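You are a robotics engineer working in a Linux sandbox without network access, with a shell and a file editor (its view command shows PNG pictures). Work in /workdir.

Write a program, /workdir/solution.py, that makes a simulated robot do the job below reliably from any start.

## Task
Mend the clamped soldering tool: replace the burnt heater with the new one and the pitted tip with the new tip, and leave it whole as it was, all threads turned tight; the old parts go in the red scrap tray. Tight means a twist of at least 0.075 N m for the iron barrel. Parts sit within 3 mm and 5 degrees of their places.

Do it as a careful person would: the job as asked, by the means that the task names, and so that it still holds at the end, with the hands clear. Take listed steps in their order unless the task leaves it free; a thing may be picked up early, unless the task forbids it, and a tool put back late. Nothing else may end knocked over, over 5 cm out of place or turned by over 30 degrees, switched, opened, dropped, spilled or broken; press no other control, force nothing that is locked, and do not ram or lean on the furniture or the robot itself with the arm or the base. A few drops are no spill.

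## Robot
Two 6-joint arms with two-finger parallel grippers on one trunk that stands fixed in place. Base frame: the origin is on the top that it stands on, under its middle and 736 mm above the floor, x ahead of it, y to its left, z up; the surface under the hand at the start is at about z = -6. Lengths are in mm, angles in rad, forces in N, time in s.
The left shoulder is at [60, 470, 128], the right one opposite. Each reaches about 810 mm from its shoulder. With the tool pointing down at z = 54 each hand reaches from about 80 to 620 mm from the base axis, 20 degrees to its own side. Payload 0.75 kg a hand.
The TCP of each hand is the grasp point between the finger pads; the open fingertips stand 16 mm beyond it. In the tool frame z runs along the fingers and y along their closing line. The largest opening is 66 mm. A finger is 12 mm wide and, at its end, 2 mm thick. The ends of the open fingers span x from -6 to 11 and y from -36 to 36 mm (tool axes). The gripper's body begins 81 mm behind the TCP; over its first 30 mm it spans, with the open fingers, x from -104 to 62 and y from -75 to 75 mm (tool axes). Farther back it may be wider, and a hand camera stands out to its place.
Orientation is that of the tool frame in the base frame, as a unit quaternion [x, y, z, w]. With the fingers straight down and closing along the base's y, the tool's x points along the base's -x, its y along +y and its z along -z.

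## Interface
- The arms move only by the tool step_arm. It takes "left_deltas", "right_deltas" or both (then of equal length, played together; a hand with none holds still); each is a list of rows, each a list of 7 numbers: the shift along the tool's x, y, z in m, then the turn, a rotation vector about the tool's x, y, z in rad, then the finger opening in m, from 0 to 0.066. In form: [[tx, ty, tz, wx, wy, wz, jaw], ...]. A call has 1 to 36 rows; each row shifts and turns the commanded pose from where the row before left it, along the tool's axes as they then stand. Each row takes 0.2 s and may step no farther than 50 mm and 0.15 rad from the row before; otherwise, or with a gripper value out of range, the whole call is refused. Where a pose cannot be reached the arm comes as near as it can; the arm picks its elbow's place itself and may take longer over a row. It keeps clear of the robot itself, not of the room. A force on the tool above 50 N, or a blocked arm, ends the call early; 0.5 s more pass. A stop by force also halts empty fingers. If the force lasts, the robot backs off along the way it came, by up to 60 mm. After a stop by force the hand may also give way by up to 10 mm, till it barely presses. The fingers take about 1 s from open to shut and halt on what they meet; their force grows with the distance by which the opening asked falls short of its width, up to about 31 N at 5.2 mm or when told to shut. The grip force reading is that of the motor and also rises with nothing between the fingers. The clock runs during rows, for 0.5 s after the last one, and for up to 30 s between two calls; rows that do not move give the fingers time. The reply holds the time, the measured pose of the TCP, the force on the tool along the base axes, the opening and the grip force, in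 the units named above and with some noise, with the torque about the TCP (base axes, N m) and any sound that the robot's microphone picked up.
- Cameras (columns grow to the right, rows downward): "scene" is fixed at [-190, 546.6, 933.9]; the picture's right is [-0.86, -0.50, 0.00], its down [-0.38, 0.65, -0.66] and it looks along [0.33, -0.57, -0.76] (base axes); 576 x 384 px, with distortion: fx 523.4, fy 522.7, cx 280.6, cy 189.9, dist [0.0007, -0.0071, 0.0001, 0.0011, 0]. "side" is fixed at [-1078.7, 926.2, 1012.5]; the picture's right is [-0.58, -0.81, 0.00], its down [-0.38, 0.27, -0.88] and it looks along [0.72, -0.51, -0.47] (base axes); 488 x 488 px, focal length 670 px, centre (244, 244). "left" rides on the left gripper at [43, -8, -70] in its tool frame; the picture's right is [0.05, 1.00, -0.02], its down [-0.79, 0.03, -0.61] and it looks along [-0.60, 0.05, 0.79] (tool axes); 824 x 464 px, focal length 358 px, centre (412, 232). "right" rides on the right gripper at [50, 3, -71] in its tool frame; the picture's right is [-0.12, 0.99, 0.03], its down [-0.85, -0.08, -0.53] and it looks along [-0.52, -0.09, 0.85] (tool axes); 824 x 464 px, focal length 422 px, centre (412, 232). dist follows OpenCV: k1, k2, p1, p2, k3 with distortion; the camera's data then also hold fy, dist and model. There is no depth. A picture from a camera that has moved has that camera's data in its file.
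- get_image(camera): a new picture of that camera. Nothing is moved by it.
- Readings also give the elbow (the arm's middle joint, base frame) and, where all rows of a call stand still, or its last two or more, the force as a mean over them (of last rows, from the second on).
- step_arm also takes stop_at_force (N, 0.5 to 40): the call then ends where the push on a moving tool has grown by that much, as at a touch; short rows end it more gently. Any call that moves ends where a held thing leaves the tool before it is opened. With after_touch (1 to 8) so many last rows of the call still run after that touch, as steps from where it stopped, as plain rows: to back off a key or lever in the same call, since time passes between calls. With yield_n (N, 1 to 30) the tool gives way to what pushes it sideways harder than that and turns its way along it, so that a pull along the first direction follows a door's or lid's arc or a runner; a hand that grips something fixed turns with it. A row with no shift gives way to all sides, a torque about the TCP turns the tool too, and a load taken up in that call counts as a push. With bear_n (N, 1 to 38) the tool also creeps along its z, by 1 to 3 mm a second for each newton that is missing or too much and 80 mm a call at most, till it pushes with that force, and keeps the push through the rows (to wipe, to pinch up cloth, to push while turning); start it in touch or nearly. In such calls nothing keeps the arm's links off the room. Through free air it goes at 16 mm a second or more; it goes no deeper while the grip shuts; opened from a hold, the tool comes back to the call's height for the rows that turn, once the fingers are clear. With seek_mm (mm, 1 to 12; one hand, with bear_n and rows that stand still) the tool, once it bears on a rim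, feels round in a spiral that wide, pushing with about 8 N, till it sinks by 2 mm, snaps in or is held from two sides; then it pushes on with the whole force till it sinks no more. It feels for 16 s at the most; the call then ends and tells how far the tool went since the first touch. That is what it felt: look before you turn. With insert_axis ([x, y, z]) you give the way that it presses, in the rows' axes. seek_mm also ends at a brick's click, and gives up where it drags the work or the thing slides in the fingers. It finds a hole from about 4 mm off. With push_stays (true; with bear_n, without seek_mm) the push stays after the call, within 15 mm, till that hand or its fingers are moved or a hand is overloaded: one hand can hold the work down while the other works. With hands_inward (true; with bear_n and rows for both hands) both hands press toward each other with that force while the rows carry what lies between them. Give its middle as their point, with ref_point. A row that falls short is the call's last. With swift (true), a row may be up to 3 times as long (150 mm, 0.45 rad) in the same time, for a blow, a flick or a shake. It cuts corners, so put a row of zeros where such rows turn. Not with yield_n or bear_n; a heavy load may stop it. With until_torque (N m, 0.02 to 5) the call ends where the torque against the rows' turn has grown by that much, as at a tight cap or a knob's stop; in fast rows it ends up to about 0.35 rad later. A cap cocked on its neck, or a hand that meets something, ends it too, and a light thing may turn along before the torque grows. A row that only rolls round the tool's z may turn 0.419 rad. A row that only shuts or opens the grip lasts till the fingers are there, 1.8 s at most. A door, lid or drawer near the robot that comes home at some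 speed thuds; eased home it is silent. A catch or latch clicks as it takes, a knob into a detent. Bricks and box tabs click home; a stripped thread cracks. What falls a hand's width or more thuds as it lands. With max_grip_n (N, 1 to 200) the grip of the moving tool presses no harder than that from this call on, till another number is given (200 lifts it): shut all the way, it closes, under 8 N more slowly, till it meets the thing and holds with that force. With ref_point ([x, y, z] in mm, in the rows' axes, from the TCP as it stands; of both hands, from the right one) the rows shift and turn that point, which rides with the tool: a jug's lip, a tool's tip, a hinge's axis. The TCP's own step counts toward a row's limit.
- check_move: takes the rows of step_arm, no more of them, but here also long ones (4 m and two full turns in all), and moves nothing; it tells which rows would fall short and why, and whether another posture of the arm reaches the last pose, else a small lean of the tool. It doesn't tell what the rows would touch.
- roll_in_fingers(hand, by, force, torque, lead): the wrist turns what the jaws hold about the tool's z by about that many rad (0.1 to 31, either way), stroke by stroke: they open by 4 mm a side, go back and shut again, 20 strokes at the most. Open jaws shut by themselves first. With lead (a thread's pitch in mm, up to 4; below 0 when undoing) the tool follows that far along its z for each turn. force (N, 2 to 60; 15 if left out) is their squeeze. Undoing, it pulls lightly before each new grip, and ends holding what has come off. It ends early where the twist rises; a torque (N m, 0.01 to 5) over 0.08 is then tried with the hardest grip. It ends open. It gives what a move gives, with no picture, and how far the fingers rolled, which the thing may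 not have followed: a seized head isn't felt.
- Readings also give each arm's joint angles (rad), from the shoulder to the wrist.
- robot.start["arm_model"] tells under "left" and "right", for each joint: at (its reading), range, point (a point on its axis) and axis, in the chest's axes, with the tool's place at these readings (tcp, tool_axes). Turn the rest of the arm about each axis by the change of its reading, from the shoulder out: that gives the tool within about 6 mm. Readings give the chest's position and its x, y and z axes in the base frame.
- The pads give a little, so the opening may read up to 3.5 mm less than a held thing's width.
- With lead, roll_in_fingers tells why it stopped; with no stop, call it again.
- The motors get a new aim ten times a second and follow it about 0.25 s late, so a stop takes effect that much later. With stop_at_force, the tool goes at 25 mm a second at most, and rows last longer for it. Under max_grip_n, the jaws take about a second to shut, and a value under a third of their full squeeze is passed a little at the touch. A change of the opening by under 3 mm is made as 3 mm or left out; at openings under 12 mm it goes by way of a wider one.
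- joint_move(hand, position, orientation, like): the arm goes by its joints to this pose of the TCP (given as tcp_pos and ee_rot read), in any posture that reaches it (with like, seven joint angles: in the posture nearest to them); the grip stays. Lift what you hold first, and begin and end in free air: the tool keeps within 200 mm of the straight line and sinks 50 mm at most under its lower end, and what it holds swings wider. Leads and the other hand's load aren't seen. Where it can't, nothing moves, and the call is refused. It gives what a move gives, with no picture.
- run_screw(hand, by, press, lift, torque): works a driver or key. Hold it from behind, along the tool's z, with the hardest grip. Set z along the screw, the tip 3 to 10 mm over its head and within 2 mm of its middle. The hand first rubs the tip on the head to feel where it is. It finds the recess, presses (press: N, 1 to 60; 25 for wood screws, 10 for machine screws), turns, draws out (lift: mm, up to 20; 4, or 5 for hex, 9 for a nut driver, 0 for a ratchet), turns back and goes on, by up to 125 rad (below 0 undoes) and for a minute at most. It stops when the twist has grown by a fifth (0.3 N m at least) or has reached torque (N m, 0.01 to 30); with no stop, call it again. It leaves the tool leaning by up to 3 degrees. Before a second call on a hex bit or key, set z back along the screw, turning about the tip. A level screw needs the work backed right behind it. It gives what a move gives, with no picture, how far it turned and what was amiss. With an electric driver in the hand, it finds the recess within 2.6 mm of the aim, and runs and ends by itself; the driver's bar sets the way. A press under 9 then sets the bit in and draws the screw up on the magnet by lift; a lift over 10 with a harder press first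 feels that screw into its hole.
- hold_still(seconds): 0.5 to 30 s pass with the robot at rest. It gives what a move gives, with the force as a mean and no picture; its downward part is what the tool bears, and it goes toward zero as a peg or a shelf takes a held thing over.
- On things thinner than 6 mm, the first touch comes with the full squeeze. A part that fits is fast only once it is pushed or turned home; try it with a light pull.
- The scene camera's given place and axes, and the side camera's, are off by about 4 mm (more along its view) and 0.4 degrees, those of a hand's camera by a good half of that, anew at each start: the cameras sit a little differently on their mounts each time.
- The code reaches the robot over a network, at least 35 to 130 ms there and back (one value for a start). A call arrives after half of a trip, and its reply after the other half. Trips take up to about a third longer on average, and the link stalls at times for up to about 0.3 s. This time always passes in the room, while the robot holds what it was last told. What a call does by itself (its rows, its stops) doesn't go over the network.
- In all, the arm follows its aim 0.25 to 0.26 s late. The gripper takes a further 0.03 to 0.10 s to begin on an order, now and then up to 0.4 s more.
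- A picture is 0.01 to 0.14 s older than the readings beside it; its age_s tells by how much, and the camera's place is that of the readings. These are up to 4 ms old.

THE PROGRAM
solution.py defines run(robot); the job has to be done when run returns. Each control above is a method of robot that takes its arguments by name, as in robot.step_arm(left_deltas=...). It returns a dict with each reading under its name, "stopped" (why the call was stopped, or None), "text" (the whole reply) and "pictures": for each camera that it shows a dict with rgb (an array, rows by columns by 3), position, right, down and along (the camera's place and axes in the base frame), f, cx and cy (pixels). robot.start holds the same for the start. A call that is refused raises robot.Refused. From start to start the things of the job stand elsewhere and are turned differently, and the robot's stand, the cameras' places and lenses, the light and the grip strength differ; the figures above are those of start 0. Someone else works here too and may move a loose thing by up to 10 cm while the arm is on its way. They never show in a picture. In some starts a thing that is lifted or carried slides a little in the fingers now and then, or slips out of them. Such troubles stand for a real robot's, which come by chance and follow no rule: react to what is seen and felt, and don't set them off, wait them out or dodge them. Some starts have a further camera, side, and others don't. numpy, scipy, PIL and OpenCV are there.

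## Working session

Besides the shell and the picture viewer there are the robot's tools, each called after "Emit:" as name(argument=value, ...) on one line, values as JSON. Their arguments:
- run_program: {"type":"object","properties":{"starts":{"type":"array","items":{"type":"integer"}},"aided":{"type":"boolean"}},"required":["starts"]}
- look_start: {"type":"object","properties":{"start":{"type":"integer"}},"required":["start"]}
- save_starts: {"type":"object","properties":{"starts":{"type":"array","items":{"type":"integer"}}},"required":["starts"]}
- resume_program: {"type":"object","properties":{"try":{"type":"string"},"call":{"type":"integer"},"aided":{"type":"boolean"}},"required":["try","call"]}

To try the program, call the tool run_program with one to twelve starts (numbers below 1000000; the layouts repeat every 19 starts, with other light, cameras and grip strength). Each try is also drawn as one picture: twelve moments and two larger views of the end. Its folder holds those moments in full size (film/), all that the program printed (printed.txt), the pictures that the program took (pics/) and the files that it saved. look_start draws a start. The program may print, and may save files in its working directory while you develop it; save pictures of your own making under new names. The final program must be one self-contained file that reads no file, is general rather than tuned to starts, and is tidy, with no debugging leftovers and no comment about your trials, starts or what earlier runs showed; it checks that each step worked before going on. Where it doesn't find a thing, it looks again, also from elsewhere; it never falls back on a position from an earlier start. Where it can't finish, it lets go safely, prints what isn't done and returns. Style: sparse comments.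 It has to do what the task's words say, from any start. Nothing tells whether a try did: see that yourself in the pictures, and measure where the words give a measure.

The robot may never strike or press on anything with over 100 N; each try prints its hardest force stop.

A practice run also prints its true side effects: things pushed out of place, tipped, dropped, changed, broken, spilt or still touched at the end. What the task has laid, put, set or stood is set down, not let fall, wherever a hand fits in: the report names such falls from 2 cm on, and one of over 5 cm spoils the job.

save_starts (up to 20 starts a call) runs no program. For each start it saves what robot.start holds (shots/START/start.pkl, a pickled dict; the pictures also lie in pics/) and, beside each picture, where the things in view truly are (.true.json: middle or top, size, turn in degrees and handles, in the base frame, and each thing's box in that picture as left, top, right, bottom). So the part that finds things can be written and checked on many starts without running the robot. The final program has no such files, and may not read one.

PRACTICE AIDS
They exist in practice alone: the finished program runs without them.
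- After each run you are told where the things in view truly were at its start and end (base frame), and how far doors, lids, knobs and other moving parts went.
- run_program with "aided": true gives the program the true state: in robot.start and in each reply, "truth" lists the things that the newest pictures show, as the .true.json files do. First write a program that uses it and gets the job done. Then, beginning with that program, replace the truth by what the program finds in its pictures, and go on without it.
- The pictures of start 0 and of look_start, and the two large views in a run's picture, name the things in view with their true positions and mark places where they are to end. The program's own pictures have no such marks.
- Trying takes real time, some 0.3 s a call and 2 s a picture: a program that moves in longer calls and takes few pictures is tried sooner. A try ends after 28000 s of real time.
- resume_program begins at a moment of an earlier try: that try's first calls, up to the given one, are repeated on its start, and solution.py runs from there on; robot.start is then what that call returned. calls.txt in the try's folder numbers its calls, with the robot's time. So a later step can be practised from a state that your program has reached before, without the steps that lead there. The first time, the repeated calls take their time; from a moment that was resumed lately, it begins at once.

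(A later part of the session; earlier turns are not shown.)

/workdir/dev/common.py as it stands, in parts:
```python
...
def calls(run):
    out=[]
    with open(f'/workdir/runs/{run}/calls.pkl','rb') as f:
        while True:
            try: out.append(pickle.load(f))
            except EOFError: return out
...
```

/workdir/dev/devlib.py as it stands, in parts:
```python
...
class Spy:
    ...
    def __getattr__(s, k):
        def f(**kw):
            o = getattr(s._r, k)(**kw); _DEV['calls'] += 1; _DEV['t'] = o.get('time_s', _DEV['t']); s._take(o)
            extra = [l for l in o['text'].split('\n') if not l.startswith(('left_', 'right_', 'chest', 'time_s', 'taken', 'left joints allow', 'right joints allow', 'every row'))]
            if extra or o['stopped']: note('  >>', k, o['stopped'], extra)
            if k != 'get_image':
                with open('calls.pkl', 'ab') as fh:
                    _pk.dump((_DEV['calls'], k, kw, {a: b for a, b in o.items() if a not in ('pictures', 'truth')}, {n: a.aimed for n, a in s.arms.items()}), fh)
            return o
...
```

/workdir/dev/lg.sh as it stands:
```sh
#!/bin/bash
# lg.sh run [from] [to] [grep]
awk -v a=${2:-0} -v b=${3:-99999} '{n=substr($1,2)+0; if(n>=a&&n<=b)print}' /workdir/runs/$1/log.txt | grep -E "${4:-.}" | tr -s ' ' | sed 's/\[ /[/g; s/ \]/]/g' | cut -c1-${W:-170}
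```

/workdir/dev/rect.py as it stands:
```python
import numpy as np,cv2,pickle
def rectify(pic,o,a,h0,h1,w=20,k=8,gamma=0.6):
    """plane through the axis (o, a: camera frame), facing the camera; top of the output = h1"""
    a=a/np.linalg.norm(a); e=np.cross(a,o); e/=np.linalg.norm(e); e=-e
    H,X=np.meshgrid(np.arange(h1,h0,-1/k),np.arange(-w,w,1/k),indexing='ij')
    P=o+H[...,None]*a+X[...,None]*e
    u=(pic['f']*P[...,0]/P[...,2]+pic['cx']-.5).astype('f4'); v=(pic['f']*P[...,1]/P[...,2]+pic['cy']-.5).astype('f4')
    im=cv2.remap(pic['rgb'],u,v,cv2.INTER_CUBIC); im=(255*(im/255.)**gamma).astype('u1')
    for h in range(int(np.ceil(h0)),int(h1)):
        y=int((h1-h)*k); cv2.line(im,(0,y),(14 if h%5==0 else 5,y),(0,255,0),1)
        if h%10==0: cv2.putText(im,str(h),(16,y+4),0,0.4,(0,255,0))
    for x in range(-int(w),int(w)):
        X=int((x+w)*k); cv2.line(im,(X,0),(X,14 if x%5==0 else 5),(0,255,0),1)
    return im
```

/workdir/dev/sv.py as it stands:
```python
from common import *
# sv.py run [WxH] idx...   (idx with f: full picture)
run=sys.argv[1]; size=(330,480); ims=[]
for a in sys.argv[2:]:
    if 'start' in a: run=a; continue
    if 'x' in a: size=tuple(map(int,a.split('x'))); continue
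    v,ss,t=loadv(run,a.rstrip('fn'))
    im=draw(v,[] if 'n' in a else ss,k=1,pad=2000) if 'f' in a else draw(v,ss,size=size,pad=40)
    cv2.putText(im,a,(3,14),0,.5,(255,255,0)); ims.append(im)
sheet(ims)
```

```bash
cd /workdir/dev; ./lg.sh 010_start0 88
```

```text
#88 119s truth ('iron barrel', [117.0, -232.0, 335.0], 18, 133.0, [292.0, 378.0]) 
#88 119s choose right 0.0 0.0 [230. -330. 21.53] [0. 0. -1.] 
#90 121s sight right barrel 0.81 [-0.09 -0.07 0.23] [0.24 -0.39] [0.11 0.22 0.51] 1.002 [v9]
#92 125s drive 0.0 4.701 [0.02 0.4 20.3] [0.3 0.7 4.6 -0.19 0.17 0.06] 24.3 
#93 127s drive 0.0 5.022 [0.04 -0.8 15.28] [0. 0.7 5.1 -0.12 0.23 -0.01] 24.3 
#94 128s drive 0.0 0.94 [2.38 0.78 14.34] [-1.3 -1.3 18. -0.42 0.28 0.] 24.3 
#95 130s drive 4.0 0.091 [2.41 0.89 14.25] [-2. -1. 20.5 0.01 0.08 0.05] 24.3 
#99 134s sight right barrel 0.76 [-1.06 0.09 2.97] [-0.47 -0.45] [8.7 11.87 8.29] 1.002 [v10]
#100 137s truth ('iron barrel', [234.0, -327.0, 34.0], 0, 94.0, [-6.0, 73.0]) 
#100 137s choose right 3.2 3.2 [164.79 -39.67 203.69] [0.47 0.63 -0.62] 
#102 139s sight right iron 0.89 [1.38 -1.88 -3.76] [-0.09 -0.22] [7.41 6.1 5.74] 1.003 [v11]
#104 141s sight right iron 0.86 [0.16 0.1 -0.03] [-0.42 -0.64] [1.64 1.94 2.05] 1.004 [v12]
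#106 143s sight right iron 0.83 [-0.1 -0.04 0.14] [-0.56 -0.69] [1.28 1.57 1.26] 1.005 [v13]
#108 146s settle right 2 [0.21 0.27 0.33 0.07 -0.54 0.54] 
#109 147s seize pitted tip 5.8 [0.8 0. 0.2 0. 0.04 0.03] 
#110 149s drive 0.0 3.724 [0.65 0.18 -24.28] [0.1 0.5 -5.9 0.13 0.04 0.15] 5.8 
#111 150s drive 0.0 3.546 [0.88 -0.16 -20.73] [-0.9 1.1 -5. 0.2 0.03 0.13] 5.8 
#112 152s drive 0.0 4.221 [1.25 0.4 -16.51] [1.4 0.5 -4.9 0.16 0.01 0.16] 5.8 
#113 153s drive 0.0 4.251 [1.3 0.16 -12.26] [0.9 1.3 -5.3 0.16 0.05 0.18] 5.8 
#114 154s drive 0.0 3.362 [1.24 -0.57 -8.89] [-0.2 2. -5.3 0.22 0.01 0.17] 5.8 
#115 156s drive 0.0 3.489 [1.28 -0.6 -5.41] [0.1 1.7 -5.1 0.19 0.02 0.12] 5.8 
#116 157s drive 0.0 4.147 [2.23 -0.45 -1.26] [1.3 1.7 -5. 0.18 0.02 0.11] 5.8 
#118 159s sight right pitted tip 0.87 [-1.02 -1.28 -1.07] [-0.24 -0.35] [0.7 0.7 1.06] 1.005 [v14]
#118 159s sight right iron 0.64 [-0.5 -1.24 0.52] [0.71 -0.72] [2.91 3.92 2.04] 1.011 [v15]
#119 161s choose right 0.0 0.003 [126. -256. 15.08] [-0.07 -0.24 -0.97] 
#122 166s laid [0.59 0.63 12.98] [0.9 1.6 4.1 -0.23 0.06 0.02] [v16]
#125 169s laid [v17]
#126 171s truth ('pitted tip', [130.0, -247.0, 2.0], 90, -16.0, [-3.0, 7.0]) 
#126 171s choose right 3.2 3.201 [165.42 -39.58 175.89] [0.47 0.63 -0.62] 
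#128 174s sight right iron 0.72 [0.22 1.12 -0.3] [0.93 -0.43] [5.59 6.26 4.32] 1.011 [v18]
#130 175s sight right iron 0.74 [-1.03 -0.2 0.2] [-0.17 -0.51] [1.64 1.92 2.01] 1.01 [v19]
#132 177s sight right iron 0.69 [-0.17 -0.23 -0.05] [-0.07 -0.09] [1.33 1.6 1.32] 1.01 [v20]
#134 180s settle right 2 [0.28 0.28 0.63 -0.37 -0.06 0.92] 
#135 182s seize burnt heater 2.9 [-0.2 -3.2 1.4 -0.22 0.08 -0.06] 
#136 183s drive 0.0 0.267 [0.38 -0.33 -10.73] [5.4 6.9 -15.9 0.57 -0.07 0.17] 2.9 
#137 184s drive 4.0 0.048 [0.07 -0.29 -10.68] [1.7 8.4 -8.9 0. -0.02 -0.17] 2.9 
#138 186s drive 8.0 0.067 [-0.04 -0.2 -10.62] [2. 7.2 -11.4 -0.03 0.01 -0.15] 2.9 
#139 187s drive 12.0 0.349 [-0.04 -0.18 -10.27] [2.6 6.1 -20.4 0.11 0.23 0.15] 2.9 
#140 188s drive 16.0 2.925 [-0.03 0.1 -7.34] [1. -2. -23.9 -0.34 -0.03 -0.07] 2.9 
#141 189s >> step_arm None ['heard: pop'] 
#141 189s drive 16.0 35.428 [1.47 2.46 28.09] [1.5 1.5 -4.4 0.11 0.1 0.19] 2.9 
#143 190s sight right burnt heater 0.72 [0.96 1.36 -0.1] [-0.41 0.39] [0.69 0.69 0.96] 1.01 [v21]
#143 190s sight right iron 0.0 [0. 0. 0.] [-0.02 -0.01] [2.98 3.01 2.17] 1.005 [v22]
#144 193s choose right 0.0 0.001 [90. -256. 15.08] [-0.03 -0.24 -0.97] 
#147 198s laid [1.7 2.09 17.56] [0.3 0. 17.3 -0.66 0.09 0.01] [v23]
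#150 201s laid [v24]
#151 203s truth ('burnt heater', [94.0, -247.0, 3.0], 94, -3.0, [-8.0, 14.0]) 
#151 203s choose left 3.2 3.201 [109. 210. 50.2] [0.27 -0.4 -0.88] 
#153 206s sight left new heater 0.74 [0.41 6.79 1.15] [-0.71 0.86] [6.31 6.14 5.29] 1.005 [v25]
#155 207s sight left new heater 0.77 [0.58 0.17 0.63] [-0.83 1.17] [1.6 2.17 2.98] 1.004 [v26]
#157 209s sight left new heater 0.81 [0.62 -0.84 -0.48] [-0.82 1.11] [1.3 1.55 1.99] 1.004 [v27]
#165 218s settle left 8 [-0.33 0.32 0.38 -0. -0.19 0.7] 
#166 219s seize new heater 3.2 [0.1 -0.5 -0.3 -0.16 0.09 -0.13] 
#167 221s drive 0.0 4.531 [1.12 2.62 -6.47] [0.4 -1.1 -7.6 -0.21 0.05 -0.13] 3.2 
#168 222s drive 0.0 4.845 [0.96 2.36 -1.62] [0.1 -2. -5.8 0.05 0. 0.01] 3.2 
#169 223s drive 0.0 2.62 [1.13 2.1 1.] [-0.8 0.4 -7.1 -0.16 0.02 -0.08] 3.2 
#171 225s sight left new heater 0.73 [0.31 -0.23 -0.03] [-0.59 0.34] [0.7 0.71 0.88] 1.004 [v28]
#172 228s choose left 0.0 0.0 [165.34 -40.3 194.69] [0.1 -0.47 -0.88] 
#172 228s choose right 8.629 9.713 [117.53 -104.42 150.55] [0.43 0.58 -0.7] 
#174 230s sight right iron 0.77 [0.12 0.6 -0.44] [-1.09 1.3] [6.49 6.97 4.35] 1.003 [v29]
#176 234s sight right iron 0.77 [0.03 0.04 0.02] [0.15 0.62] [0.4 0.46 2.57] 1.003 [v30]
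#176 234s sight right new heater 0.67 [4.22 -1.48 -3.72] [-0.23 -1.34] [6.11 7.02 6.75] 1.003 [v31]
#177 234s sight left iron 0.67 [1.5 3.43 0.05] [0.28 -0.23] [3.12 1.62 2.58] 1.003 [v32]
#177 234s sight left new heater 0.71 [0.03 -0.24 -0.06] [-0.28 0.04] [0.26 0.52 0.78] 1.003 [v33]
#177 234s offset [-3.69 33.94 28.51] [-0.04 -0.45] 
#179 237s sight right iron 0.78 [-0.49 -0.62 0.21] [0.03 0.34] [0.37 0.41 1.77] 1.002 [v34]
#179 237s sight right new heater 0.77 [-0.86 -0.61 0.21] [-0.15 -0.83] [1.39 2.01 2.19] 1.002 [v35]
#180 237s sight left iron 0.81 [-0.68 -0.17 0.45] [0.45 0.26] [1.12 0.88 1.05] 1.002 [v36]
#180 237s sight left new heater 0.68 [0.06 -0.04 -0.05] [-0.07 0.52] [0.25 0.49 0.73] 1.002 [v37]
#180 237s offset [-0.74 0.26 20.73] [0.14 -0.14] 
#188 246s settle left 8 [-0.71 0.47 -0.45 -0.52 -0.47 -2.03] 
#189 246s sight right iron 0.77 [-0.32 -0.55 0.15] [0.04 0.27] [0.35 0.4 1.37] 1.002 [v38]
#189 246s sight right new heater 0.64 [-0.03 -0.11 0.11] [0.18 -0.64] [1.54 2.57 2.23] 1.002 [v39]
#190 246s sight left iron 0.8 [-0.25 0.72 0.42] [0.39 0.36] [1.41 0.91 1.14] 1.002 [v40]
#190 246s sight left new heater 0.69 [-0. -0.03 0.06] [0.01 0.06] [0.25 0.48 0.71] 1.002 [v41]
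#190 246s offset [0.5 -0.34 14.89] [0.31 -0.52] 
#195 251s settle left 5 [0.18 0.14 -0.04 -0.74 0.31 -1.95] 
#196 253s sink 9.053 5.728 [-1.7 9.3 0.4 -0.22 -0.08 -0.02] 
#197 253s sight right iron 0.76 [-0.26 -0.38 0.04] [0.04 0.22] [0.35 0.39 1.21] 1.002 [v42]
#197 253s sight right new heater 0.7 [-0.34 -0.47 0.23] [-0.31 -1.88] [1.41 1.9 2.04] 1.002 [v43]
#198 253s sight left iron 0.77 [-0.2 0.18 0.82] [0.15 0.28] [1.27 0.88 1.01] 1.002 [v44]
#198 253s sight left new heater 0.68 [0.12 -0.17 -0.25] [-0.22 -1.21] [0.25 0.47 0.69] 1.002 [v45]
#198 253s offset [0.33 -1.23 9.26] [-0.15 -1.47] 
#199 255s drive 0.0 0.228 [0.38 -0.91 12.03] [-1.1 0.5 11.5 0.51 0.17 0.02] 3.2 
#200 257s drive 4.0 0.095 [0.57 -1.3 11.94] [-0.6 -0.3 13.6 0.33 0.08 0.02] 3.2 
#201 258s drive 8.0 0.001 [0.57 -1.21 11.94] [0.4 0.7 17.7 -0.16 -0.04 0.] 3.2 
#202 259s drive 12.0 -0.008 [0.86 -1.6 11.95] [-2.4 7.9 21.9 -0.05 -0.05 -0.06] 3.2 
#203 260s >> step_arm None ['heard: snap'] 
#203 260s drive 16.0 8.359 [0.87 -1.53 3.59] [0.3 3.1 22.9 -0.33 -0.1 0.] 3.2 
#204 262s drive 0.0 -0.141 [0.44 -1.03 3.73] [1.6 -9. 7.2 0.37 0.01 0.04] 3.2 
#205 263s drive 4.0 -0.211 [0.43 -0.93 3.94] [0.3 -2.7 14.5 0.48 0.06 0.03] 3.2 
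#206 264s drive 8.0 0.111 [0.64 -0.83 3.83] [-2.7 5. 16.3 0.02 0.05 0.01] 3.2 
#207 266s drive 12.0 0.083 [0.53 -0.94 3.74] [-1.4 3.8 26.9 0.39 0.11 0.02] 3.2 
#208 267s drive 16.0 0.021 [0.95 -0.82 3.72] [-2.4 6.7 33.5 -0.1 -0.07 0.04] 3.2 
#209 268s drive 20.0 0.001 [0.95 -0.73 3.72] [-0.9 4.1 33.8 -0.3 0.01 -0.01] 3.2 
#210 269s drive 24.0 0.187 [1.14 -0.63 3.54] [-2.3 11.4 37.8 -0.17 -0.04 -0.06] 3.2 
#211 270s drive 28.0 0.091 [1.13 -0.64 3.44] [-2.1 9. 41.6 -0.5 -0.14 0.04] 3.2 
#212 272s >> step_arm stopped in row 3 (left hand): the force on the tool passed its limit at 50 N (the readings are from after the stop); the commanded pose is now the m
#213 272s sight right iron 0.72 [-0.05 -0.07 0.14] [-0.12 0.08] [0.35 0.39 1.11] 1.002 [v46]
#213 272s sight right new heater 0.82 [0.3 1.15 0.57] [2.17 -3.88] [2.09 3.18 2.81] 1.002 [v47]
#214 272s sight left iron 0.75 [-0.88 1.2 1.08] [0.54 0.15] [1.73 0.97 1.27] 1.002 [v48]
#214 272s sight left new heater 0.74 [0. 0.23 0.53] [1.09 -4.94] [0.25 0.47 0.69] 1.003 [v49]
#214 272s offset [-0.19 0.25 1.55] [0.98 -4.64] 
#215 274s >> step_arm None ['stops so far: 1, the hardest at 50 N'] 
#216 276s >> step_arm None ['stops so far: 1, the hardest at 50 N'] 
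#217 278s >> step_arm None ['stops so far: 1, the hardest at 50 N'] 
#218 278s sight right iron 0.54 [0.09 0.19 0.03] [0.04 0.14] [0.36 0.4 1.04] 1.002 [v50]
#219 281s >> step_arm None ['stops so far: 1, the hardest at 50 N'] 
#220 283s >> step_arm None ['stops so far: 1, the hardest at 50 N'] 
#220 283s truth ('new tip', [71.0, 158.0, 39.0], 0, -177.0, [15.0, 63.0]) ('new heater', [164.0, -41.0, 181.0], 5, -147.0, [144.0, 218.0]) 
#220 283s choose left 4.8 4.8 [68. 155. 37.2] [-0.26 -0.4 -0.88] 
#221 286s >> step_arm None ['stops so far: 1, the hardest at 50 N'] 
#222 286s sight left new tip 0.82 [5.85 2.94 1.83] [0.49 0.13] [6.27 6.56 5.52] 1.002 [v51]
#223 287s >> step_arm None ['stops so far: 1, the hardest at 50 N'] 
#224 287s sight left new tip 0.77 [1.85 2.29 1.14] [0.58 0.34] [1.62 2.32 3.57] 1.003 [v52]
#225 289s >> step_arm None ['stops so far: 1, the hardest at 50 N'] 
#226 289s sight left new tip 0.75 [0.28 0.28 -1.51] [0.18 -0.25] [1.22 1.53 2.25] 1.003 [v53]
#227 291s >> step_arm None ['stops so far: 1, the hardest at 50 N'] 
#228 292s >> step_arm None ['stops so far: 1, the hardest at 50 N'] 
#229 293s >> step_arm None ['stops so far: 1, the hardest at 50 N'] 
#230 294s >> step_arm None ['stops so far: 1, the hardest at 50 N'] 
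#231 295s >> step_arm None ['stops so far: 1, the hardest at 50 N'] 
#232 296s >> step_arm None ['stops so far: 1, the hardest at 50 N'] 
#232 296s settle left 6 [0.04 -0.28 -0.47 -0.32 0.04 0.21] 
#233 297s >> step_arm None ['stops so far: 1, the hardest at 50 N'] 
#233 297s seize new tip 5.8 [-0.9 1.2 0.2 -0.12 -0.14 0.06] 
#234 299s >> step_arm None ['stops so far: 1, the hardest at 50 N'] 
#234 299s drive 0.0 3.098 [-0.64 0.62 -12.9] [-0.4 -0.4 -7. -0.16 -0.12 0.09] 5.8 
#235 300s >> step_arm None ['stops so far: 1, the hardest at 50 N'] 
#235 300s drive 0.0 3.708 [0.21 1.95 -9.19] [-0.1 -0.4 -6.5 -0.15 -0.14 0.12] 5.8 
#236 302s >> step_arm None ['stops so far: 1, the hardest at 50 N'] 
#236 302s drive 0.0 3.509 [-1.8 1.08 -5.68] [1.3 -0.7 -6.2 0.11 0.11 -0.07] 5.8 
#237 303s >> step_arm None ['stops so far: 1, the hardest at 50 N'] 
#237 303s drive 0.0 3.114 [0.14 1.6 -2.57] [-1.4 -0.8 -6.9 -0.17 -0.08 0.12] 5.8 
#238 304s >> step_arm None ['stops so far: 1, the hardest at 50 N'] 
#238 304s drive 0.0 2.151 [-0.49 -0.22 -0.42] [1.7 -0.4 -4.5 0.1 0.21 -0.1] 5.8 
#239 306s >> step_arm None ['stops so far: 1, the hardest at 50 N'] 
#240 306s sight left new tip 0.42 [-0.84 -0.73 0.97] [-0.43 0.24] [0.7 0.7 0.82] 1.003 [v54]
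#241 309s >> step_arm None ['stops so far: 1, the hardest at 50 N'] 
#241 309s choose left 0.0 0.0 [163.88 -39.85 236.11] [0.1 -0.47 -0.88] 
#241 309s choose right 14.677 14.679 [98.44 -128.26 213.93] [0.43 0.58 -0.7] 
#242 311s >> step_arm None ['stops so far: 1, the hardest at 50 N'] 
#243 311s sight right iron 0.56 [2.63 3.22 -1.51] [0.69 -1.8] [4.14 4.4 3.08] 1.003 [v55]
#244 314s >> step_arm None ['stops so far: 1, the hardest at 50 N'] 
#245 314s sight right iron 0.56 [1.49 1.72 -0.95] [-0.18 -0.9] [0.39 0.57 1.84] 1.003 [v56]
#245 314s sight right new tip 0.88 [-2.95 -4.25 -2.62] [-0.99 0.54] [5.06 6.63 5.81] 1.003 [v57]
#246 314s sight left iron 0.74 [-4.21 -1.2 2.74] [-0.35 -2.63] [3.56 2.04 3.16] 1.003 [v58]
#246 314s sight left new tip 0.76 [0.42 -0.79 1.02] [-0.29 1.01] [0.68 0.75 0.89] 1.004 [v59]
#246 314s offset [-5.64 43.19 93.47] [-0.22 1.08] 
#247 317s >> step_arm None ['stops so far: 1, the hardest at 50 N'] 
#248 317s sight right iron 0.55 [0.9 1.03 -0.53] [-0.18 -0.88] [0.36 0.47 1.4] 1.004 [v60]
#248 317s sight right new tip 0.72 [-0.93 -1. -0.06] [0.01 -0.33] [1.5 2.24 2.11] 1.004 [v61]
#249 317s sight left iron 0.68 [-1.55 1.44 4.73] [-0.37 -0.27] [1.34 1.02 1.23] 1.004 [v62]
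#249 317s sight left new tip 0.72 [0.1 -0.33 -0.1] [0.08 -0.19] [0.25 0.6 0.9] 1.005 [v63]
#249 317s offset [0.56 1.53 83.94] [0.14 -0.4] 
#250 319s >> step_arm None ['stops so far: 1, the hardest at 50 N'] 
#251 320s >> step_arm None ['stops so far: 1, the hardest at 50 N'] 
#252 321s >> step_arm None ['stops so far: 1, the hardest at 50 N'] 
#253 322s >> step_arm None ['stops so far: 1, the hardest at 50 N'] 
#254 323s >> step_arm None ['stops so far: 1, the hardest at 50 N'] 
#255 324s >> step_arm None ['stops so far: 1, the hardest at 50 N'] 
#256 325s >> step_arm None ['stops so far: 1, the hardest at 50 N'] 
#257 326s >> step_arm None ['stops so far: 1, the hardest at 50 N'] 
#257 326s settle left 8 [0.36 2.69 1.42 0.01 0.1 0.96] 
#258 326s sight right iron 0.57 [0.95 1.09 -0.59] [-0.1 -0.67] [0.36 0.44 1.19] 1.005 [v64]
#258 326s sight right new tip 0.82 [-0.59 -1.15 0.34] [-0.08 0.12] [1.5 2.83 2.04] 1.005 [v65]
#259 326s sight left iron 0.8 [-0.97 3.6 4.98] [-0.33 -0.16] [1.39 1.1 1.37] 1.005 [v66]
#259 326s sight left new tip 0.7 [0.16 -0.51 -0.69] [0.07 0.42] [0.25 0.58 0.91] 1.006 [v67]
#259 326s offset [-0.72 -2.45 76.1] [0.08 0.07] 
#260 328s >> step_arm None ['stops so far: 1, the hardest at 50 N'] 
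#261 329s >> step_arm None ['stops so far: 1, the hardest at 50 N'] 
#262 330s >> step_arm None ['stops so far: 1, the hardest at 50 N'] 
#263 331s >> step_arm None ['stops so far: 1, the hardest at 50 N'] 
#264 332s >> step_arm None ['stops so far: 1, the hardest at 50 N'] 
#265 333s >> step_arm None ['stops so far: 1, the hardest at 50 N'] 
#266 334s >> step_arm None ['stops so far: 1, the hardest at 50 N'] 
#267 335s >> step_arm None ['stops so far: 1, the hardest at 50 N'] 
#267 335s settle left 8 [0.52 0.24 -2.43 -0.01 -0.13 1.59] 
#268 335s sight right iron 0.57 [0.86 1.02 -0.6] [-0.14 -0.61] [0.35 0.43 1.07] 1.006 [v68]
#268 335s sight right new tip 0.71 [-1.49 -1.43 0.67] [0.11 -0.02] [1.4 2.43 1.9] 1.006 [v69]
#269 335s sight left iron 0.64 [-0.04 -0.18 0.3] [0.95 0.38] [1.29 1.08 1.35] 1.006 [v70]
#269 335s sight left new tip 0.69 [0.14 -0.4 -0.75] [-0.04 0.04] [0.25 0.59 0.94] 1.006 [v71]
#269 335s offset [-2.05 0.51 80.61] [-0.03 -0.35] 
#270 337s >> step_arm None ['stops so far: 1, the hardest at 50 N'] 
#271 338s >> step_arm None ['stops so far: 1, the hardest at 50 N'] 
#272 339s >> step_arm None ['stops so far: 1, the hardest at 50 N'] 
#273 340s >> step_arm None ['stops so far: 1, the hardest at 50 N'] 
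#274 341s >> step_arm None ['stops so far: 1, the hardest at 50 N'] 
#275 342s >> step_arm None ['stops so far: 1, the hardest at 50 N'] 
#276 343s >> step_arm None ['stops so far: 1, the hardest at 50 N'] 
#277 344s >> step_arm None ['stops so far: 1, the hardest at 50 N'] 
#277 344s settle left 8 [0.37 -0.5 1.94 -0.91 0.27 2.94] 
#278 344s sight right iron 0.56 [0.25 0.39 -0.26] [-0.11 -0.57] [0.35 0.43 0.99] 1.006 [v72]
< truncated lines 194-242 >
...tops so far: 1, the hardest at 50 N'] 
#304 372s >> step_arm None ['stops so far: 1, the hardest at 50 N'] 
#305 372s sight right iron 0.55 [0.15 0.25 -0.04] [-0.36 -0.15] [0.35 0.42 0.89] 1.006 [v88]
#306 375s >> step_arm None ['stops so far: 1, the hardest at 50 N'] 
#307 377s >> step_arm None ['stops so far: 1, the hardest at 50 N'] 
#307 377s truth ('new tip', [165.0, -44.0, 215.0], 6, -142.0, [190.0, 239.0]) ('new heater', [164.0, -41.0, 181.0], 6, -147.0, [144.0, 218.0]) 
#307 377s choose right 0.0 0.0 [231.83 -328.94 14.39] [0. 0. -1.] 
#308 380s >> step_arm None ['stops so far: 1, the hardest at 50 N'] 
#309 380s sight right barrel 0.79 [-5.68 -1.28 6.71] [0.57 0.17] [5.34 5.71 4.2] 1.006 [v89]
#310 381s >> step_arm None ['stops so far: 1, the hardest at 50 N'] 
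#311 381s sight right barrel 0.73 [-0.63 -0.28 1.75] [0.15 -0.04] [0.92 1.62 1.98] 1.006 [v90]
#312 383s >> step_arm None ['stops so far: 1, the hardest at 50 N'] 
#313 383s sight right barrel 0.63 [0.06 -0.33 -0.08] [0.1 -0.03] [0.89 1.48 1.55] 1.006 [v91]
#314 385s >> step_arm None ['stops so far: 1, the hardest at 50 N'] 
#315 385s sight right barrel 0.68 [0.42 0.24 -1.24] [0.24 0.29] [0.83 1.36 1.2] 1.006 [v92]
#316 386s >> step_arm None ['stops so far: 1, the hardest at 50 N'] 
#316 386s settle right 1 [-0.12 -0.4 0.5 -0.26 0.25 -0.11] 
#317 388s >> step_arm None ['stops so far: 1, the hardest at 50 N'] 
#317 388s seize barrel 24.3 [-2.1 -1.4 3.1 0.06 -0.1 -0.02] 
#318 390s >> step_arm None ['stops so far: 1, the hardest at 50 N'] 
#319 392s >> step_arm None ['stops so far: 1, the hardest at 50 N'] 
#319 392s choose left 14.632 14.632 [102.81 51.3 210.57] [0.41 -0.59 -0.7] 
#320 395s >> step_arm None ['stops so far: 1, the hardest at 50 N'] 
#321 395s sight left iron 0.6 [-4.18 1.91 -2.] [0.37 -1.35] [4.6 5.81 3.48] 1.006 [v93]
#322 398s >> step_arm None ['stops so far: 1, the hardest at 50 N'] 
#323 398s sight left iron 0.6 [0.34 -0.17 0.1] [0.66 -1.13] [0.37 0.64 1.75] 1.007 [v94]
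#323 398s sight left barrel 0.58 [7.35 2.35 0.85] [0.2 4.83] [4.93 4.95 4.59] 1.007 [v95]
#324 398s sight right iron 0.19 [0.24 -3.46 0.7] [-0.83 -0.04] [2.77 2.19 1.74] 1.006 [v96]
#324 398s sight right barrel 0.76 [-0.52 -0.83 -0.34] [0.08 0.95] [0.72 0.84 0.91] 1.006 [v97]
#324 398s offset [-2.96 -42.15 105.28] [0.7 2.43] 
#325 400s >> step_arm None ['stops so far: 1, the hardest at 50 N'] 
#326 400s sight left iron 0.6 [-0.13 0.19 0.05] [0.4 -0.83] [0.35 0.52 1.33] 1.006 [v98]
#326 400s sight left barrel 0.81 [-1.93 0.39 -0.71] [-1.21 2.99] [1.36 2.05 3.09] 1.006 [v99]
#327 400s sight right iron 0.63 [3.42 -1.38 2.92] [0.89 -2.13] [2.21 1.54 1.33] 1.006 [v100]
#327 400s sight right barrel 0.8 [-0.1 -0.26 -0.19] [-0.91 1.19] [0.23 0.47 0.63] 1.006 [v101]
#327 400s offset [-1.52 3.6 99.91] [-0.68 1.78] 
#328 403s >> step_arm None ['stops so far: 1, the hardest at 50 N'] 
#329 403s sight left iron 0.57 [0.1 0.02 -0.04] [0.42 -0.73] [0.35 0.46 1.03] 1.005 [v102]
#329 403s sight left barrel 0.74 [2.36 -3.31 1.52] [-0.2 -0.18] [1.21 1.63 1.59] 1.005 [v103]
#330 403s sight right iron 0.68 [0.16 -0.19 1.61] [0.05 -0.22] [1.08 0.91 0.88] 1.006 [v104]
#330 403s sight right barrel 0.8 [-0.04 -0.03 -0.38] [-0.56 -0.75] [0.23 0.44 0.58] 1.006 [v105]
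#330 403s offset [0.96 1.09 74.58] [-0.42 -0.37] 
#331 405s >> step_arm None ['stops so far: 1, the hardest at 50 N'] 
#332 406s >> step_arm None ['stops so far: 1, the hardest at 50 N'] 
#333 407s >> step_arm None ['stops so far: 1, the hardest at 50 N'] 
#334 408s >> step_arm None ['stops so far: 1, the hardest at 50 N'] 
#335 409s >> step_arm None ['stops so far: 1, the hardest at 50 N'] 
#336 410s >> step_arm None ['stops so far: 1, the hardest at 50 N'] 
#337 411s >> step_arm None ['stops so far: 1, the hardest at 50 N'] 
#338 412s >> step_arm None ['stops so far: 1, the hardest at 50 N'] 
#338 412s settle right 8 [-0.79 -1.9 -0.4 -0.1 0.35 0.99] 
#339 412s sight left iron 0.58 [-0.33 0.36 0.] [0.37 -0.57] [0.35 0.44 0.92] 1.005 [v106]
#339 412s sight left barrel 0.79 [2.74 -3.69 0.98] [-0.51 0.24] [1.27 2.03 1.56] 1.005 [v107]
#340 412s sight right iron 0.68 [0.1 -0.48 1.83] [0.08 -0.24] [1.17 1.02 0.89] 1.005 [v108]
#340 412s sight right barrel 0.78 [0.01 0.1 -0.46] [-0.74 -0.47] [0.23 0.43 0.57] 1.005 [v109]
#340 412s offset [0.54 0.53 70.98] [-0.62 -0.16] 
#341 414s >> step_arm None ['stops so far: 1, the hardest at 50 N'] 
#342 415s >> step_arm None ['stops so far: 1, the hardest at 50 N'] 
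#343 416s >> step_arm None ['stops so far: 1, the hardest at 50 N'] 
#344 417s >> step_arm None ['stops so far: 1, the hardest at 50 N'] 
#345 418s >> step_arm None ['stops so far: 1, the hardest at 50 N'] 
#345 418s settle right 5 [0.01 -0.36 -1.05 0.22 0.33 -0.3] 
#346 418s sight left iron 0.58 [-0.21 0.27 -0.06] [0.35 -0.57] [0.35 0.43 0.85] 1.005 [v110]
#346 418s sight left barrel 0.81 [2.8 -3.04 0.33] [-0.53 0.66] [1.1 1.2 1.45] 1.005 [v111]
#347 418s sight right iron 0.7 [0.5 -0.52 1.73] [-0.05 0.09] [1.09 0.88 0.81] 1.005 [v112]
#347 418s sight right barrel 0.78 [-0.05 -0.06 -0.37] [-0.66 -0.19] [0.23 0.43 0.56] 1.005 [v113]
#347 418s offset [-0.02 -0.33 70.9] [-0.55 0.08] 
#348 420s >> step_arm None ['stops so far: 1, the hardest at 50 N'] 
#349 421s >> step_arm None ['stops so far: 1, the hardest at 50 N'] 
#350 422s >> step_arm None ['stops so far: 1, the hardest at 50 N'] 
#351 424s >> step_arm None ['stops so far: 1, the hardest at 50 N'] 
#352 424s >> step_arm None ['stops so far: 1, the hardest at 50 N'] 
#353 426s >> step_arm None ['stops so far: 1, the hardest at 50 N'] 
#354 427s >> step_arm None ['stops so far: 1, the hardest at 50 N'] 
#355 428s >> step_arm None ['stops so far: 1, the hardest at 50 N'] 
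#355 428s settle right 8 [-0.56 -0.95 -1.52 0.07 0.63 2.15] 
#356 428s sight left iron 0.57 [0.05 -0.06 -0.13] [0.28 -0.62] [0.35 0.43 0.81] 1.005 [v114]
#356 428s sight left barrel 0.81 [2.77 -3.51 0.6] [-0.72 0.58] [1.38 2.04 1.64] 1.005 [v115]
#357 428s sight right iron 0.7 [0.46 -0.72 1.3] [0.23 -0.39] [1.33 1.05 0.89] 1.005 [v116]
#357 428s sight right barrel 0.81 [-0.02 0.04 -0.38] [-1.13 -0.01] [0.23 0.43 0.57] 1.005 [v117]
#357 428s offset [0.25 -0.08 71.92] [-1.02 0.26] 
#358 430s >> step_arm None ['stops so far: 1, the hardest at 50 N'] 
#359 431s >> step_arm None ['stops so far: 1, the hardest at 50 N'] 
#360 432s >> step_arm None ['stops so far: 1, the hardest at 50 N'] 
#361 433s >> step_arm None ['stops so far: 1, the hardest at 50 N'] 
#362 434s >> step_arm None ['stops so far: 1, the hardest at 50 N'] 
#363 435s >> step_arm None ['stops so far: 1, the hardest at 50 N'] 
#364 436s >> step_arm None ['stops so far: 1, the hardest at 50 N'] 
#365 437s >> step_arm None ['stops so far: 1, the hardest at 50 N'] 
#365 437s settle right 8 [-0.14 -0.72 -0.96 0.32 0.74 1.12] 
#366 437s sight left iron 0.57 [-0.26 0.29 -0.08] [0.31 -0.47] [0.35 0.43 0.78] 1.005 [v118]
#366 437s sight left barrel 0.8 [2.55 -3.3 0.32] [-0.71 0.39] [1.36 1.8 1.67] 1.005 [v119]
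#367 437s sight right iron 0.68 [0.14 -0.67 1.72] [-0.03 0.1] [1.23 0.99 0.87] 1.005 [v120]
#367 437s sight right barrel 0.79 [0.02 0.12 -0.38] [-1.06 0.06] [0.23 0.43 0.57] 1.005 [v121]
#367 437s offset [-0.01 -0.47 71.02] [-0.97 0.28] 
#368 439s >> step_arm None ['stops so far: 1, the hardest at 50 N'] 
#369 440s >> step_arm None ['stops so far: 1, the hardest at 50 N'] 
#370 441s >> step_arm None ['stops so far: 1, the hardest at 50 N'] 
#371 442s >> step_arm None ['stops so far: 1, the hardest at 50 N'] 
#372 443s >> step_arm None ['stops so far: 1, the hardest at 50 N'] 
#373 444s >> step_arm None ['stops so far: 1, the hardest at 50 N'] 
#374 445s >> step_arm None ['stops so far: 1, the hardest at 50 N'] 
#375 446s >> step_arm None ['stops so far: 1, the hardest at 50 N'] 
#375 446s settle right 8 [-0.38 -0.09 -0.08 0.2 -0.17 -0.57] 
#376 448s >> step_arm None ['stops so far: 1, the hardest at 50 N'] 
#376 448s drive 0.0 8.87 [0.36 0.99 61.54] [1.4 6.6 4.9 -0.27 -0.02 0.07] 24.3 
#377 450s >> step_arm None ['stops so far: 1, the hardest at 50 N'] 
#377 450s drive 0.0 9.071 [1.03 1.02 52.47] [0.9 7.2 4.3 -0.24 0.03 -0.02] 24.3 
#378 452s >> step_arm None ['stops so far: 1, the hardest at 50 N'] 
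#378 452s drive 0.0 8.759 [1.25 1.1 43.71] [2. 6.8 3.3 -0.2 0.09 0.06] 24.3 
#379 453s >> step_arm None ['stops so far: 1, the hardest at 50 N'] 
#379 453s drive 0.0 9.431 [0.23 1.32 34.28] [1.2 7.3 3.4 -0.26 0.05 -0.01] 24.3 
#380 455s >> step_arm None ['stops so far: 1, the hardest at 50 N'] 
#380 455s drive 0.0 10.007 [0.19 0.71 24.27] [1.9 6.9 3. -0.25 0. 0.01] 24.3 
#381 457s >> step_arm None ['stops so far: 1, the hardest at 50 N'] 
#381 457s drive 0.0 10.477 [0.75 1.44 13.8] [1.4 0.5 3.3 -0.23 0.13 -0.03] 24.3 
#382 459s >> step_arm None ['stops so far: 1, the hardest at 50 N'] 
#382 459s drive 0.0 6.879 [0.12 1.56 6.92] [1.5 5.8 2.7 -0.23 0.1 0.] 24.3 
#383 460s >> step_arm None ['stops so far: 1, the hardest at 50 N'] 
#383 460s drive 0.0 3.188 [0.05 2.36 3.73] [0. 4.1 17.6 -0.48 0.07 -0.01] 24.3 
#384 462s >> step_arm None ['stops so far: 1, the hardest at 50 N'] 
#384 462s drive 0.0 0.027 [0.04 2.35 3.7] [0.1 5.5 8.3 -0.16 -0.22 0.04] 24.3 
#385 463s >> step_arm None ['stops so far: 1, the hardest at 50 N'] 
#385 463s drive 4.0 -0.002 [0.04 2.35 3.7] [-0.6 2.8 12.2 0.19 -0.04 0.02] 24.3 
#386 463s sight left iron 0.81 [2.08 -1.13 -1.67] [1.34 1.55] [0.35 0.43 0.77] 1.005 [v122]
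#386 463s sight left barrel 0.69 [3.95 -3.86 -0.82] [1.15 2.18] [2.62 3.01 2.88] 1.005 [v123]
#387 463s sight right iron 0.66 [1.91 -2.2 1.04] [-0.06 -0.13] [1.78 1.4 0.81] 1.006 [v124]
#387 463s sight right barrel 0.78 [0.11 1.41 -0.64] [0.4 2.87] [0.23 0.43 0.56] 1.005 [v125]
#387 463s offset [0.16 0.88 3.83] [0.21 2.16] 
#388 466s >> step_arm None ['stops so far: 1, the hardest at 50 N'] 
#389 467s >> step_arm None ['stops so far: 1, the hardest at 50 N'] 
#390 468s >> step_arm None ['stops so far: 1, the hardest at 50 N'] 
#391 470s >> step_arm None ['stops so far: 1, the hardest at 50 N'] 
#392 471s >> step_arm None ['stops so far: 1, the hardest at 50 N'] 
#393 472s >> step_arm None ['stops so far: 1, the hardest at 50 N'] 
#394 473s >> step_arm None ['stops so far: 1, the hardest at 50 N'] 
#394 473s settle right 3 [-0.11 -0.37 -0.75 -0.38 0.4 0.86] 
#395 475s >> step_arm None ['stops so far: 1, the hardest at 50 N'] 
#396 479s >> step_arm None ['stops so far: 1, the hardest at 50 N'] 
#397 479s stroke None [1.5 7.1 -0.8 -0.39 0.04 0.04] 0.111 [v126]
#397 479s truth ('iron barrel', [164.0, -38.0, 187.0], 0, -137.0, [147.0, 226.0]) 
#398 480s >> step_arm None ['stops so far: 1, the hardest at 50 N'] 
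#399 481s >> step_arm None ['stops so far: 1, the hardest at 50 N'] 
#400 483s >> step_arm None ['stops so far: 1, the hardest at 50 N'] 
#401 484s >> step_arm None ['stops so far: 1, the hardest at 50 N'] 
#401 484s settle right 1 [-0.83 -0.17 -0.81 -0.13 0.45 0.28] 
#402 486s >> step_arm None ['stops so far: 1, the hardest at 50 N'] 
#403 489s >> step_arm None ['stops so far: 1, the hardest at 50 N'] 
#404 489s stroke None [0.9 1. -0.8 -0.1 -0.02 0.] 0.087 [v127]
#404 489s truth ('iron barrel', [164.0, -38.0, 186.0], 0, 47.0, [146.0, 225.0]) 
#405 491s >> step_arm None ['stops so far: 1, the hardest at 50 N'] 
#406 492s >> step_arm None ['stops so far: 1, the hardest at 50 N'] 
#407 494s >> step_arm None ['stops so far: 1, the hardest at 50 N'] 
#408 495s >> step_arm None ['stops so far: 1, the hardest at 50 N'] 
#409 496s >> step_arm None ['stops so far: 1, the hardest at 50 N'] 
#409 496s settle right 2 [-0.26 0.79 -0.17 0.27 0.04 0.41] 
#410 498s >> step_arm None ['stops so far: 1, the hardest at 50 N'] 
#411 501s >> step_arm None ['stops so far: 1, the hardest at 50 N'] 
#412 501s stroke None [3. 5. -0.7 -0.51 -0.02 0.04] 0.129 [v128]
#412 501s truth ('iron barrel', [164.0, -38.0, 185.0], 0, -123.0, [146.0, 225.0]) 
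#413 502s >> step_arm None ['stops so far: 1, the hardest at 50 N'] 
#414 504s >> step_arm None ['stops so far: 1, the hardest at 50 N'] 
#415 506s >> step_arm None ['stops so far: 1, the hardest at 50 N'] 
#416 507s >> step_arm None ['stops so far: 1, the hardest at 50 N'] 
#416 507s settle right 1 [0.14 0.32 0.13 0.39 -0.02 -0.62] 
#417 509s >> step_arm None ['stops so far: 1, the hardest at 50 N'] 
#418 512s >> step_arm None ['stops so far: 1, the hardest at 50 N'] 
#419 512s stroke None [2. 0.5 -0.8 0.09 -0.18 -0.01] 0.209 [v129]
#419 512s truth ('iron barrel', [164.0, -38.0, 184.0], 0, 64.0, [145.0, 224.0]) 
#420 513s >> step_arm None ['stops so far: 1, the hardest at 50 N'] 
#421 514s >> step_arm None ['stops so far: 1, the hardest at 50 N'] 
#422 517s >> step_arm None ['stops so far: 1, the hardest at 50 N'] 
#423 518s >> step_arm None ['stops so far: 1, the hardest at 50 N'] 
#424 519s >> step_arm None ['stops so far: 1, the hardest at 50 N'] 
#425 520s >> step_arm None ['stops so far: 1, the hardest at 50 N'] 
#426 521s >> step_arm None ['stops so far: 1, the hardest at 50 N'] 
#427 522s >> step_arm None ['stops so far: 1, the hardest at 50 N'] 
#428 523s >> step_arm None ['stops so far: 1, the hardest at 50 N'] 
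#429 524s >> step_arm None ['stops so far: 1, the hardest at 50 N'] 
#429 524s settle right 7 [-0.02 0.45 1.89 0.51 0.12 0.17] 
#430 526s >> step_arm None ['stops so far: 1, the hardest at 50 N'] 
#431 529s >> step_arm None ['stops so far: 1, the hardest at 50 N'] 
#432 529s stroke None [1.4 7.8 -1.6 -0.09 -0.06 0.04] 0.167 [v130]
#432 529s truth ('iron barrel', [164.0, -38.0, 184.0], 0, -111.0, [144.0, 223.0]) 
#433 530s >> step_arm None ['stops so far: 1, the hardest at 50 N'] 
#434 532s >> step_arm None ['stops so far: 1, the hardest at 50 N'] 
#435 534s >> step_arm None ['stops so far: 1, the hardest at 50 N'] 
#436 535s >> step_arm None ['stops so far: 1, the hardest at 50 N'] 
#437 536s >> step_arm None ['stops so far: 1, the hardest at 50 N'] 
#437 536s settle right 2 [0.15 -0.37 1.26 0.02 -0.19 -0.28] 
#438 538s >> step_arm None ['stops so far: 1, the hardest at 50 N'] 
#439 540s >> step_arm stopped in row 8 (right hand): the torque grew by the amount asked; the commanded pose is now the measured one ['stops so far: 1, the hardest at 50 
#440 540s stroke stopped in row 8 (right hand): the torque grew by the amount asked; the commanded pose is now the measured one [0.4 -2.5 1.5 0.05 0. -0.09] 0.0 [v131]
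#440 540s truth ('iron barrel', [164.0, -38.0, 183.0], 0, -175.0, [144.0, 223.0]) 
#441 542s >> step_arm None ['stops so far: 1, the hardest at 50 N'] 
#442 545s >> step_arm None ['stops so far: 1, the hardest at 50 N'] 
#443 545s sight left iron 0.76 [2.38 -1.23 -1.47] [1.47 1.48] [0.81 0.85 1.05] 1.005 [v132]
#444 547s >> step_arm None ['stops so far: 1, the hardest at 50 N'] 
#445 549s >> step_arm None ['stops so far: 1, the hardest at 50 N'] 
#445 549s truth ('new tip', [164.0, -38.0, 215.0], 1, -140.0, [191.0, 239.0]) ('new heater', [164.0, -38.0, 181.0], 1, -147.0, [145.0, 218.0]) ('iron barrel', [164.0, -38
```

```bash
cd /workdir/dev; sed -i "s/'every row'))\]/'every row', 'stops so far'))]/" devlib.py; python3 sv.py 010_start0 39f 41f 69f 71f || rm m0.png; W=120 ./lg.sh 010_start0 279 304 'settle|offset|sink|drive'; python3 -c "
from common import *
for c in calls('010_start0'):
    if c[0] in (141,203): print({k:v for k,v in c[3].items() if 'hea' in k or 'sound' in k})"
```

```text
#279 344s offset [-0.23 0.87 76.2] [-0.08 -0.63] 
#285 351s settle left 6 [-0.14 0.12 -0.75 -0.32 -0.5 2.] 
#287 351s offset [-0.27 0.78 78.07] [0.56 -0.2] 
#287 351s settle left 0 [0.06 -0.08 -0.33 -0.19 -0.56 2.03] 
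#288 354s sink 9.364 2.92 [-1.5 3.7 2.8 0.23 0.09 0.] 
#290 354s offset [-0.62 -0.47 75.03] [0.87 -0.46] 
#291 356s drive 0.0 3.376 [0.23 -0.84 28.47] [2.9 -11. 4.5 0.26 -0.01 0.02] 5.8 
#292 357s drive 0.0 2.793 [0.33 -0.78 25.68] [2.3 -11.4 4.5 0.27 0.07 0.03] 5.8 
#293 358s drive 0.0 3.112 [0.44 -0.93 22.57] [3.2 -11.6 4.6 0.23 0.08 0.03] 5.8 
#294 360s drive 0.0 1.675 [0.43 -0.64 20.89] [3.2 -12. 6.1 0.33 0.01 0.] 5.8 
#295 361s drive 0.0 0.474 [0.83 -0.84 20.42] [0.8 -3.1 9.6 0.39 0.08 -0.05] 5.8 
#296 363s drive 4.0 10.259 [0.69 -0.51 10.16] [-0.5 2.4 1.7 -0.17 -0.09 0.02] 5.8 
#297 364s drive 0.0 0.786 [1.05 -0. 9.37] [3.5 -9.5 5.9 0.33 0.05 0.] 5.8 
#298 365s drive 4.0 4.222 [1.16 0.63 5.15] [0.2 1.2 7.9 0.08 -0.03 0.02] 5.8 
#299 366s drive 4.0 0.066 [1.56 -0.15 5.08] [1.7 -2.8 15.8 0.38 -0.01 -0.01] 5.8 
#301 366s offset [0.63 -1.31 47.91] [0.51 -1.66] 
{'heard': 'pop'}
{'heard': 'snap'}
```

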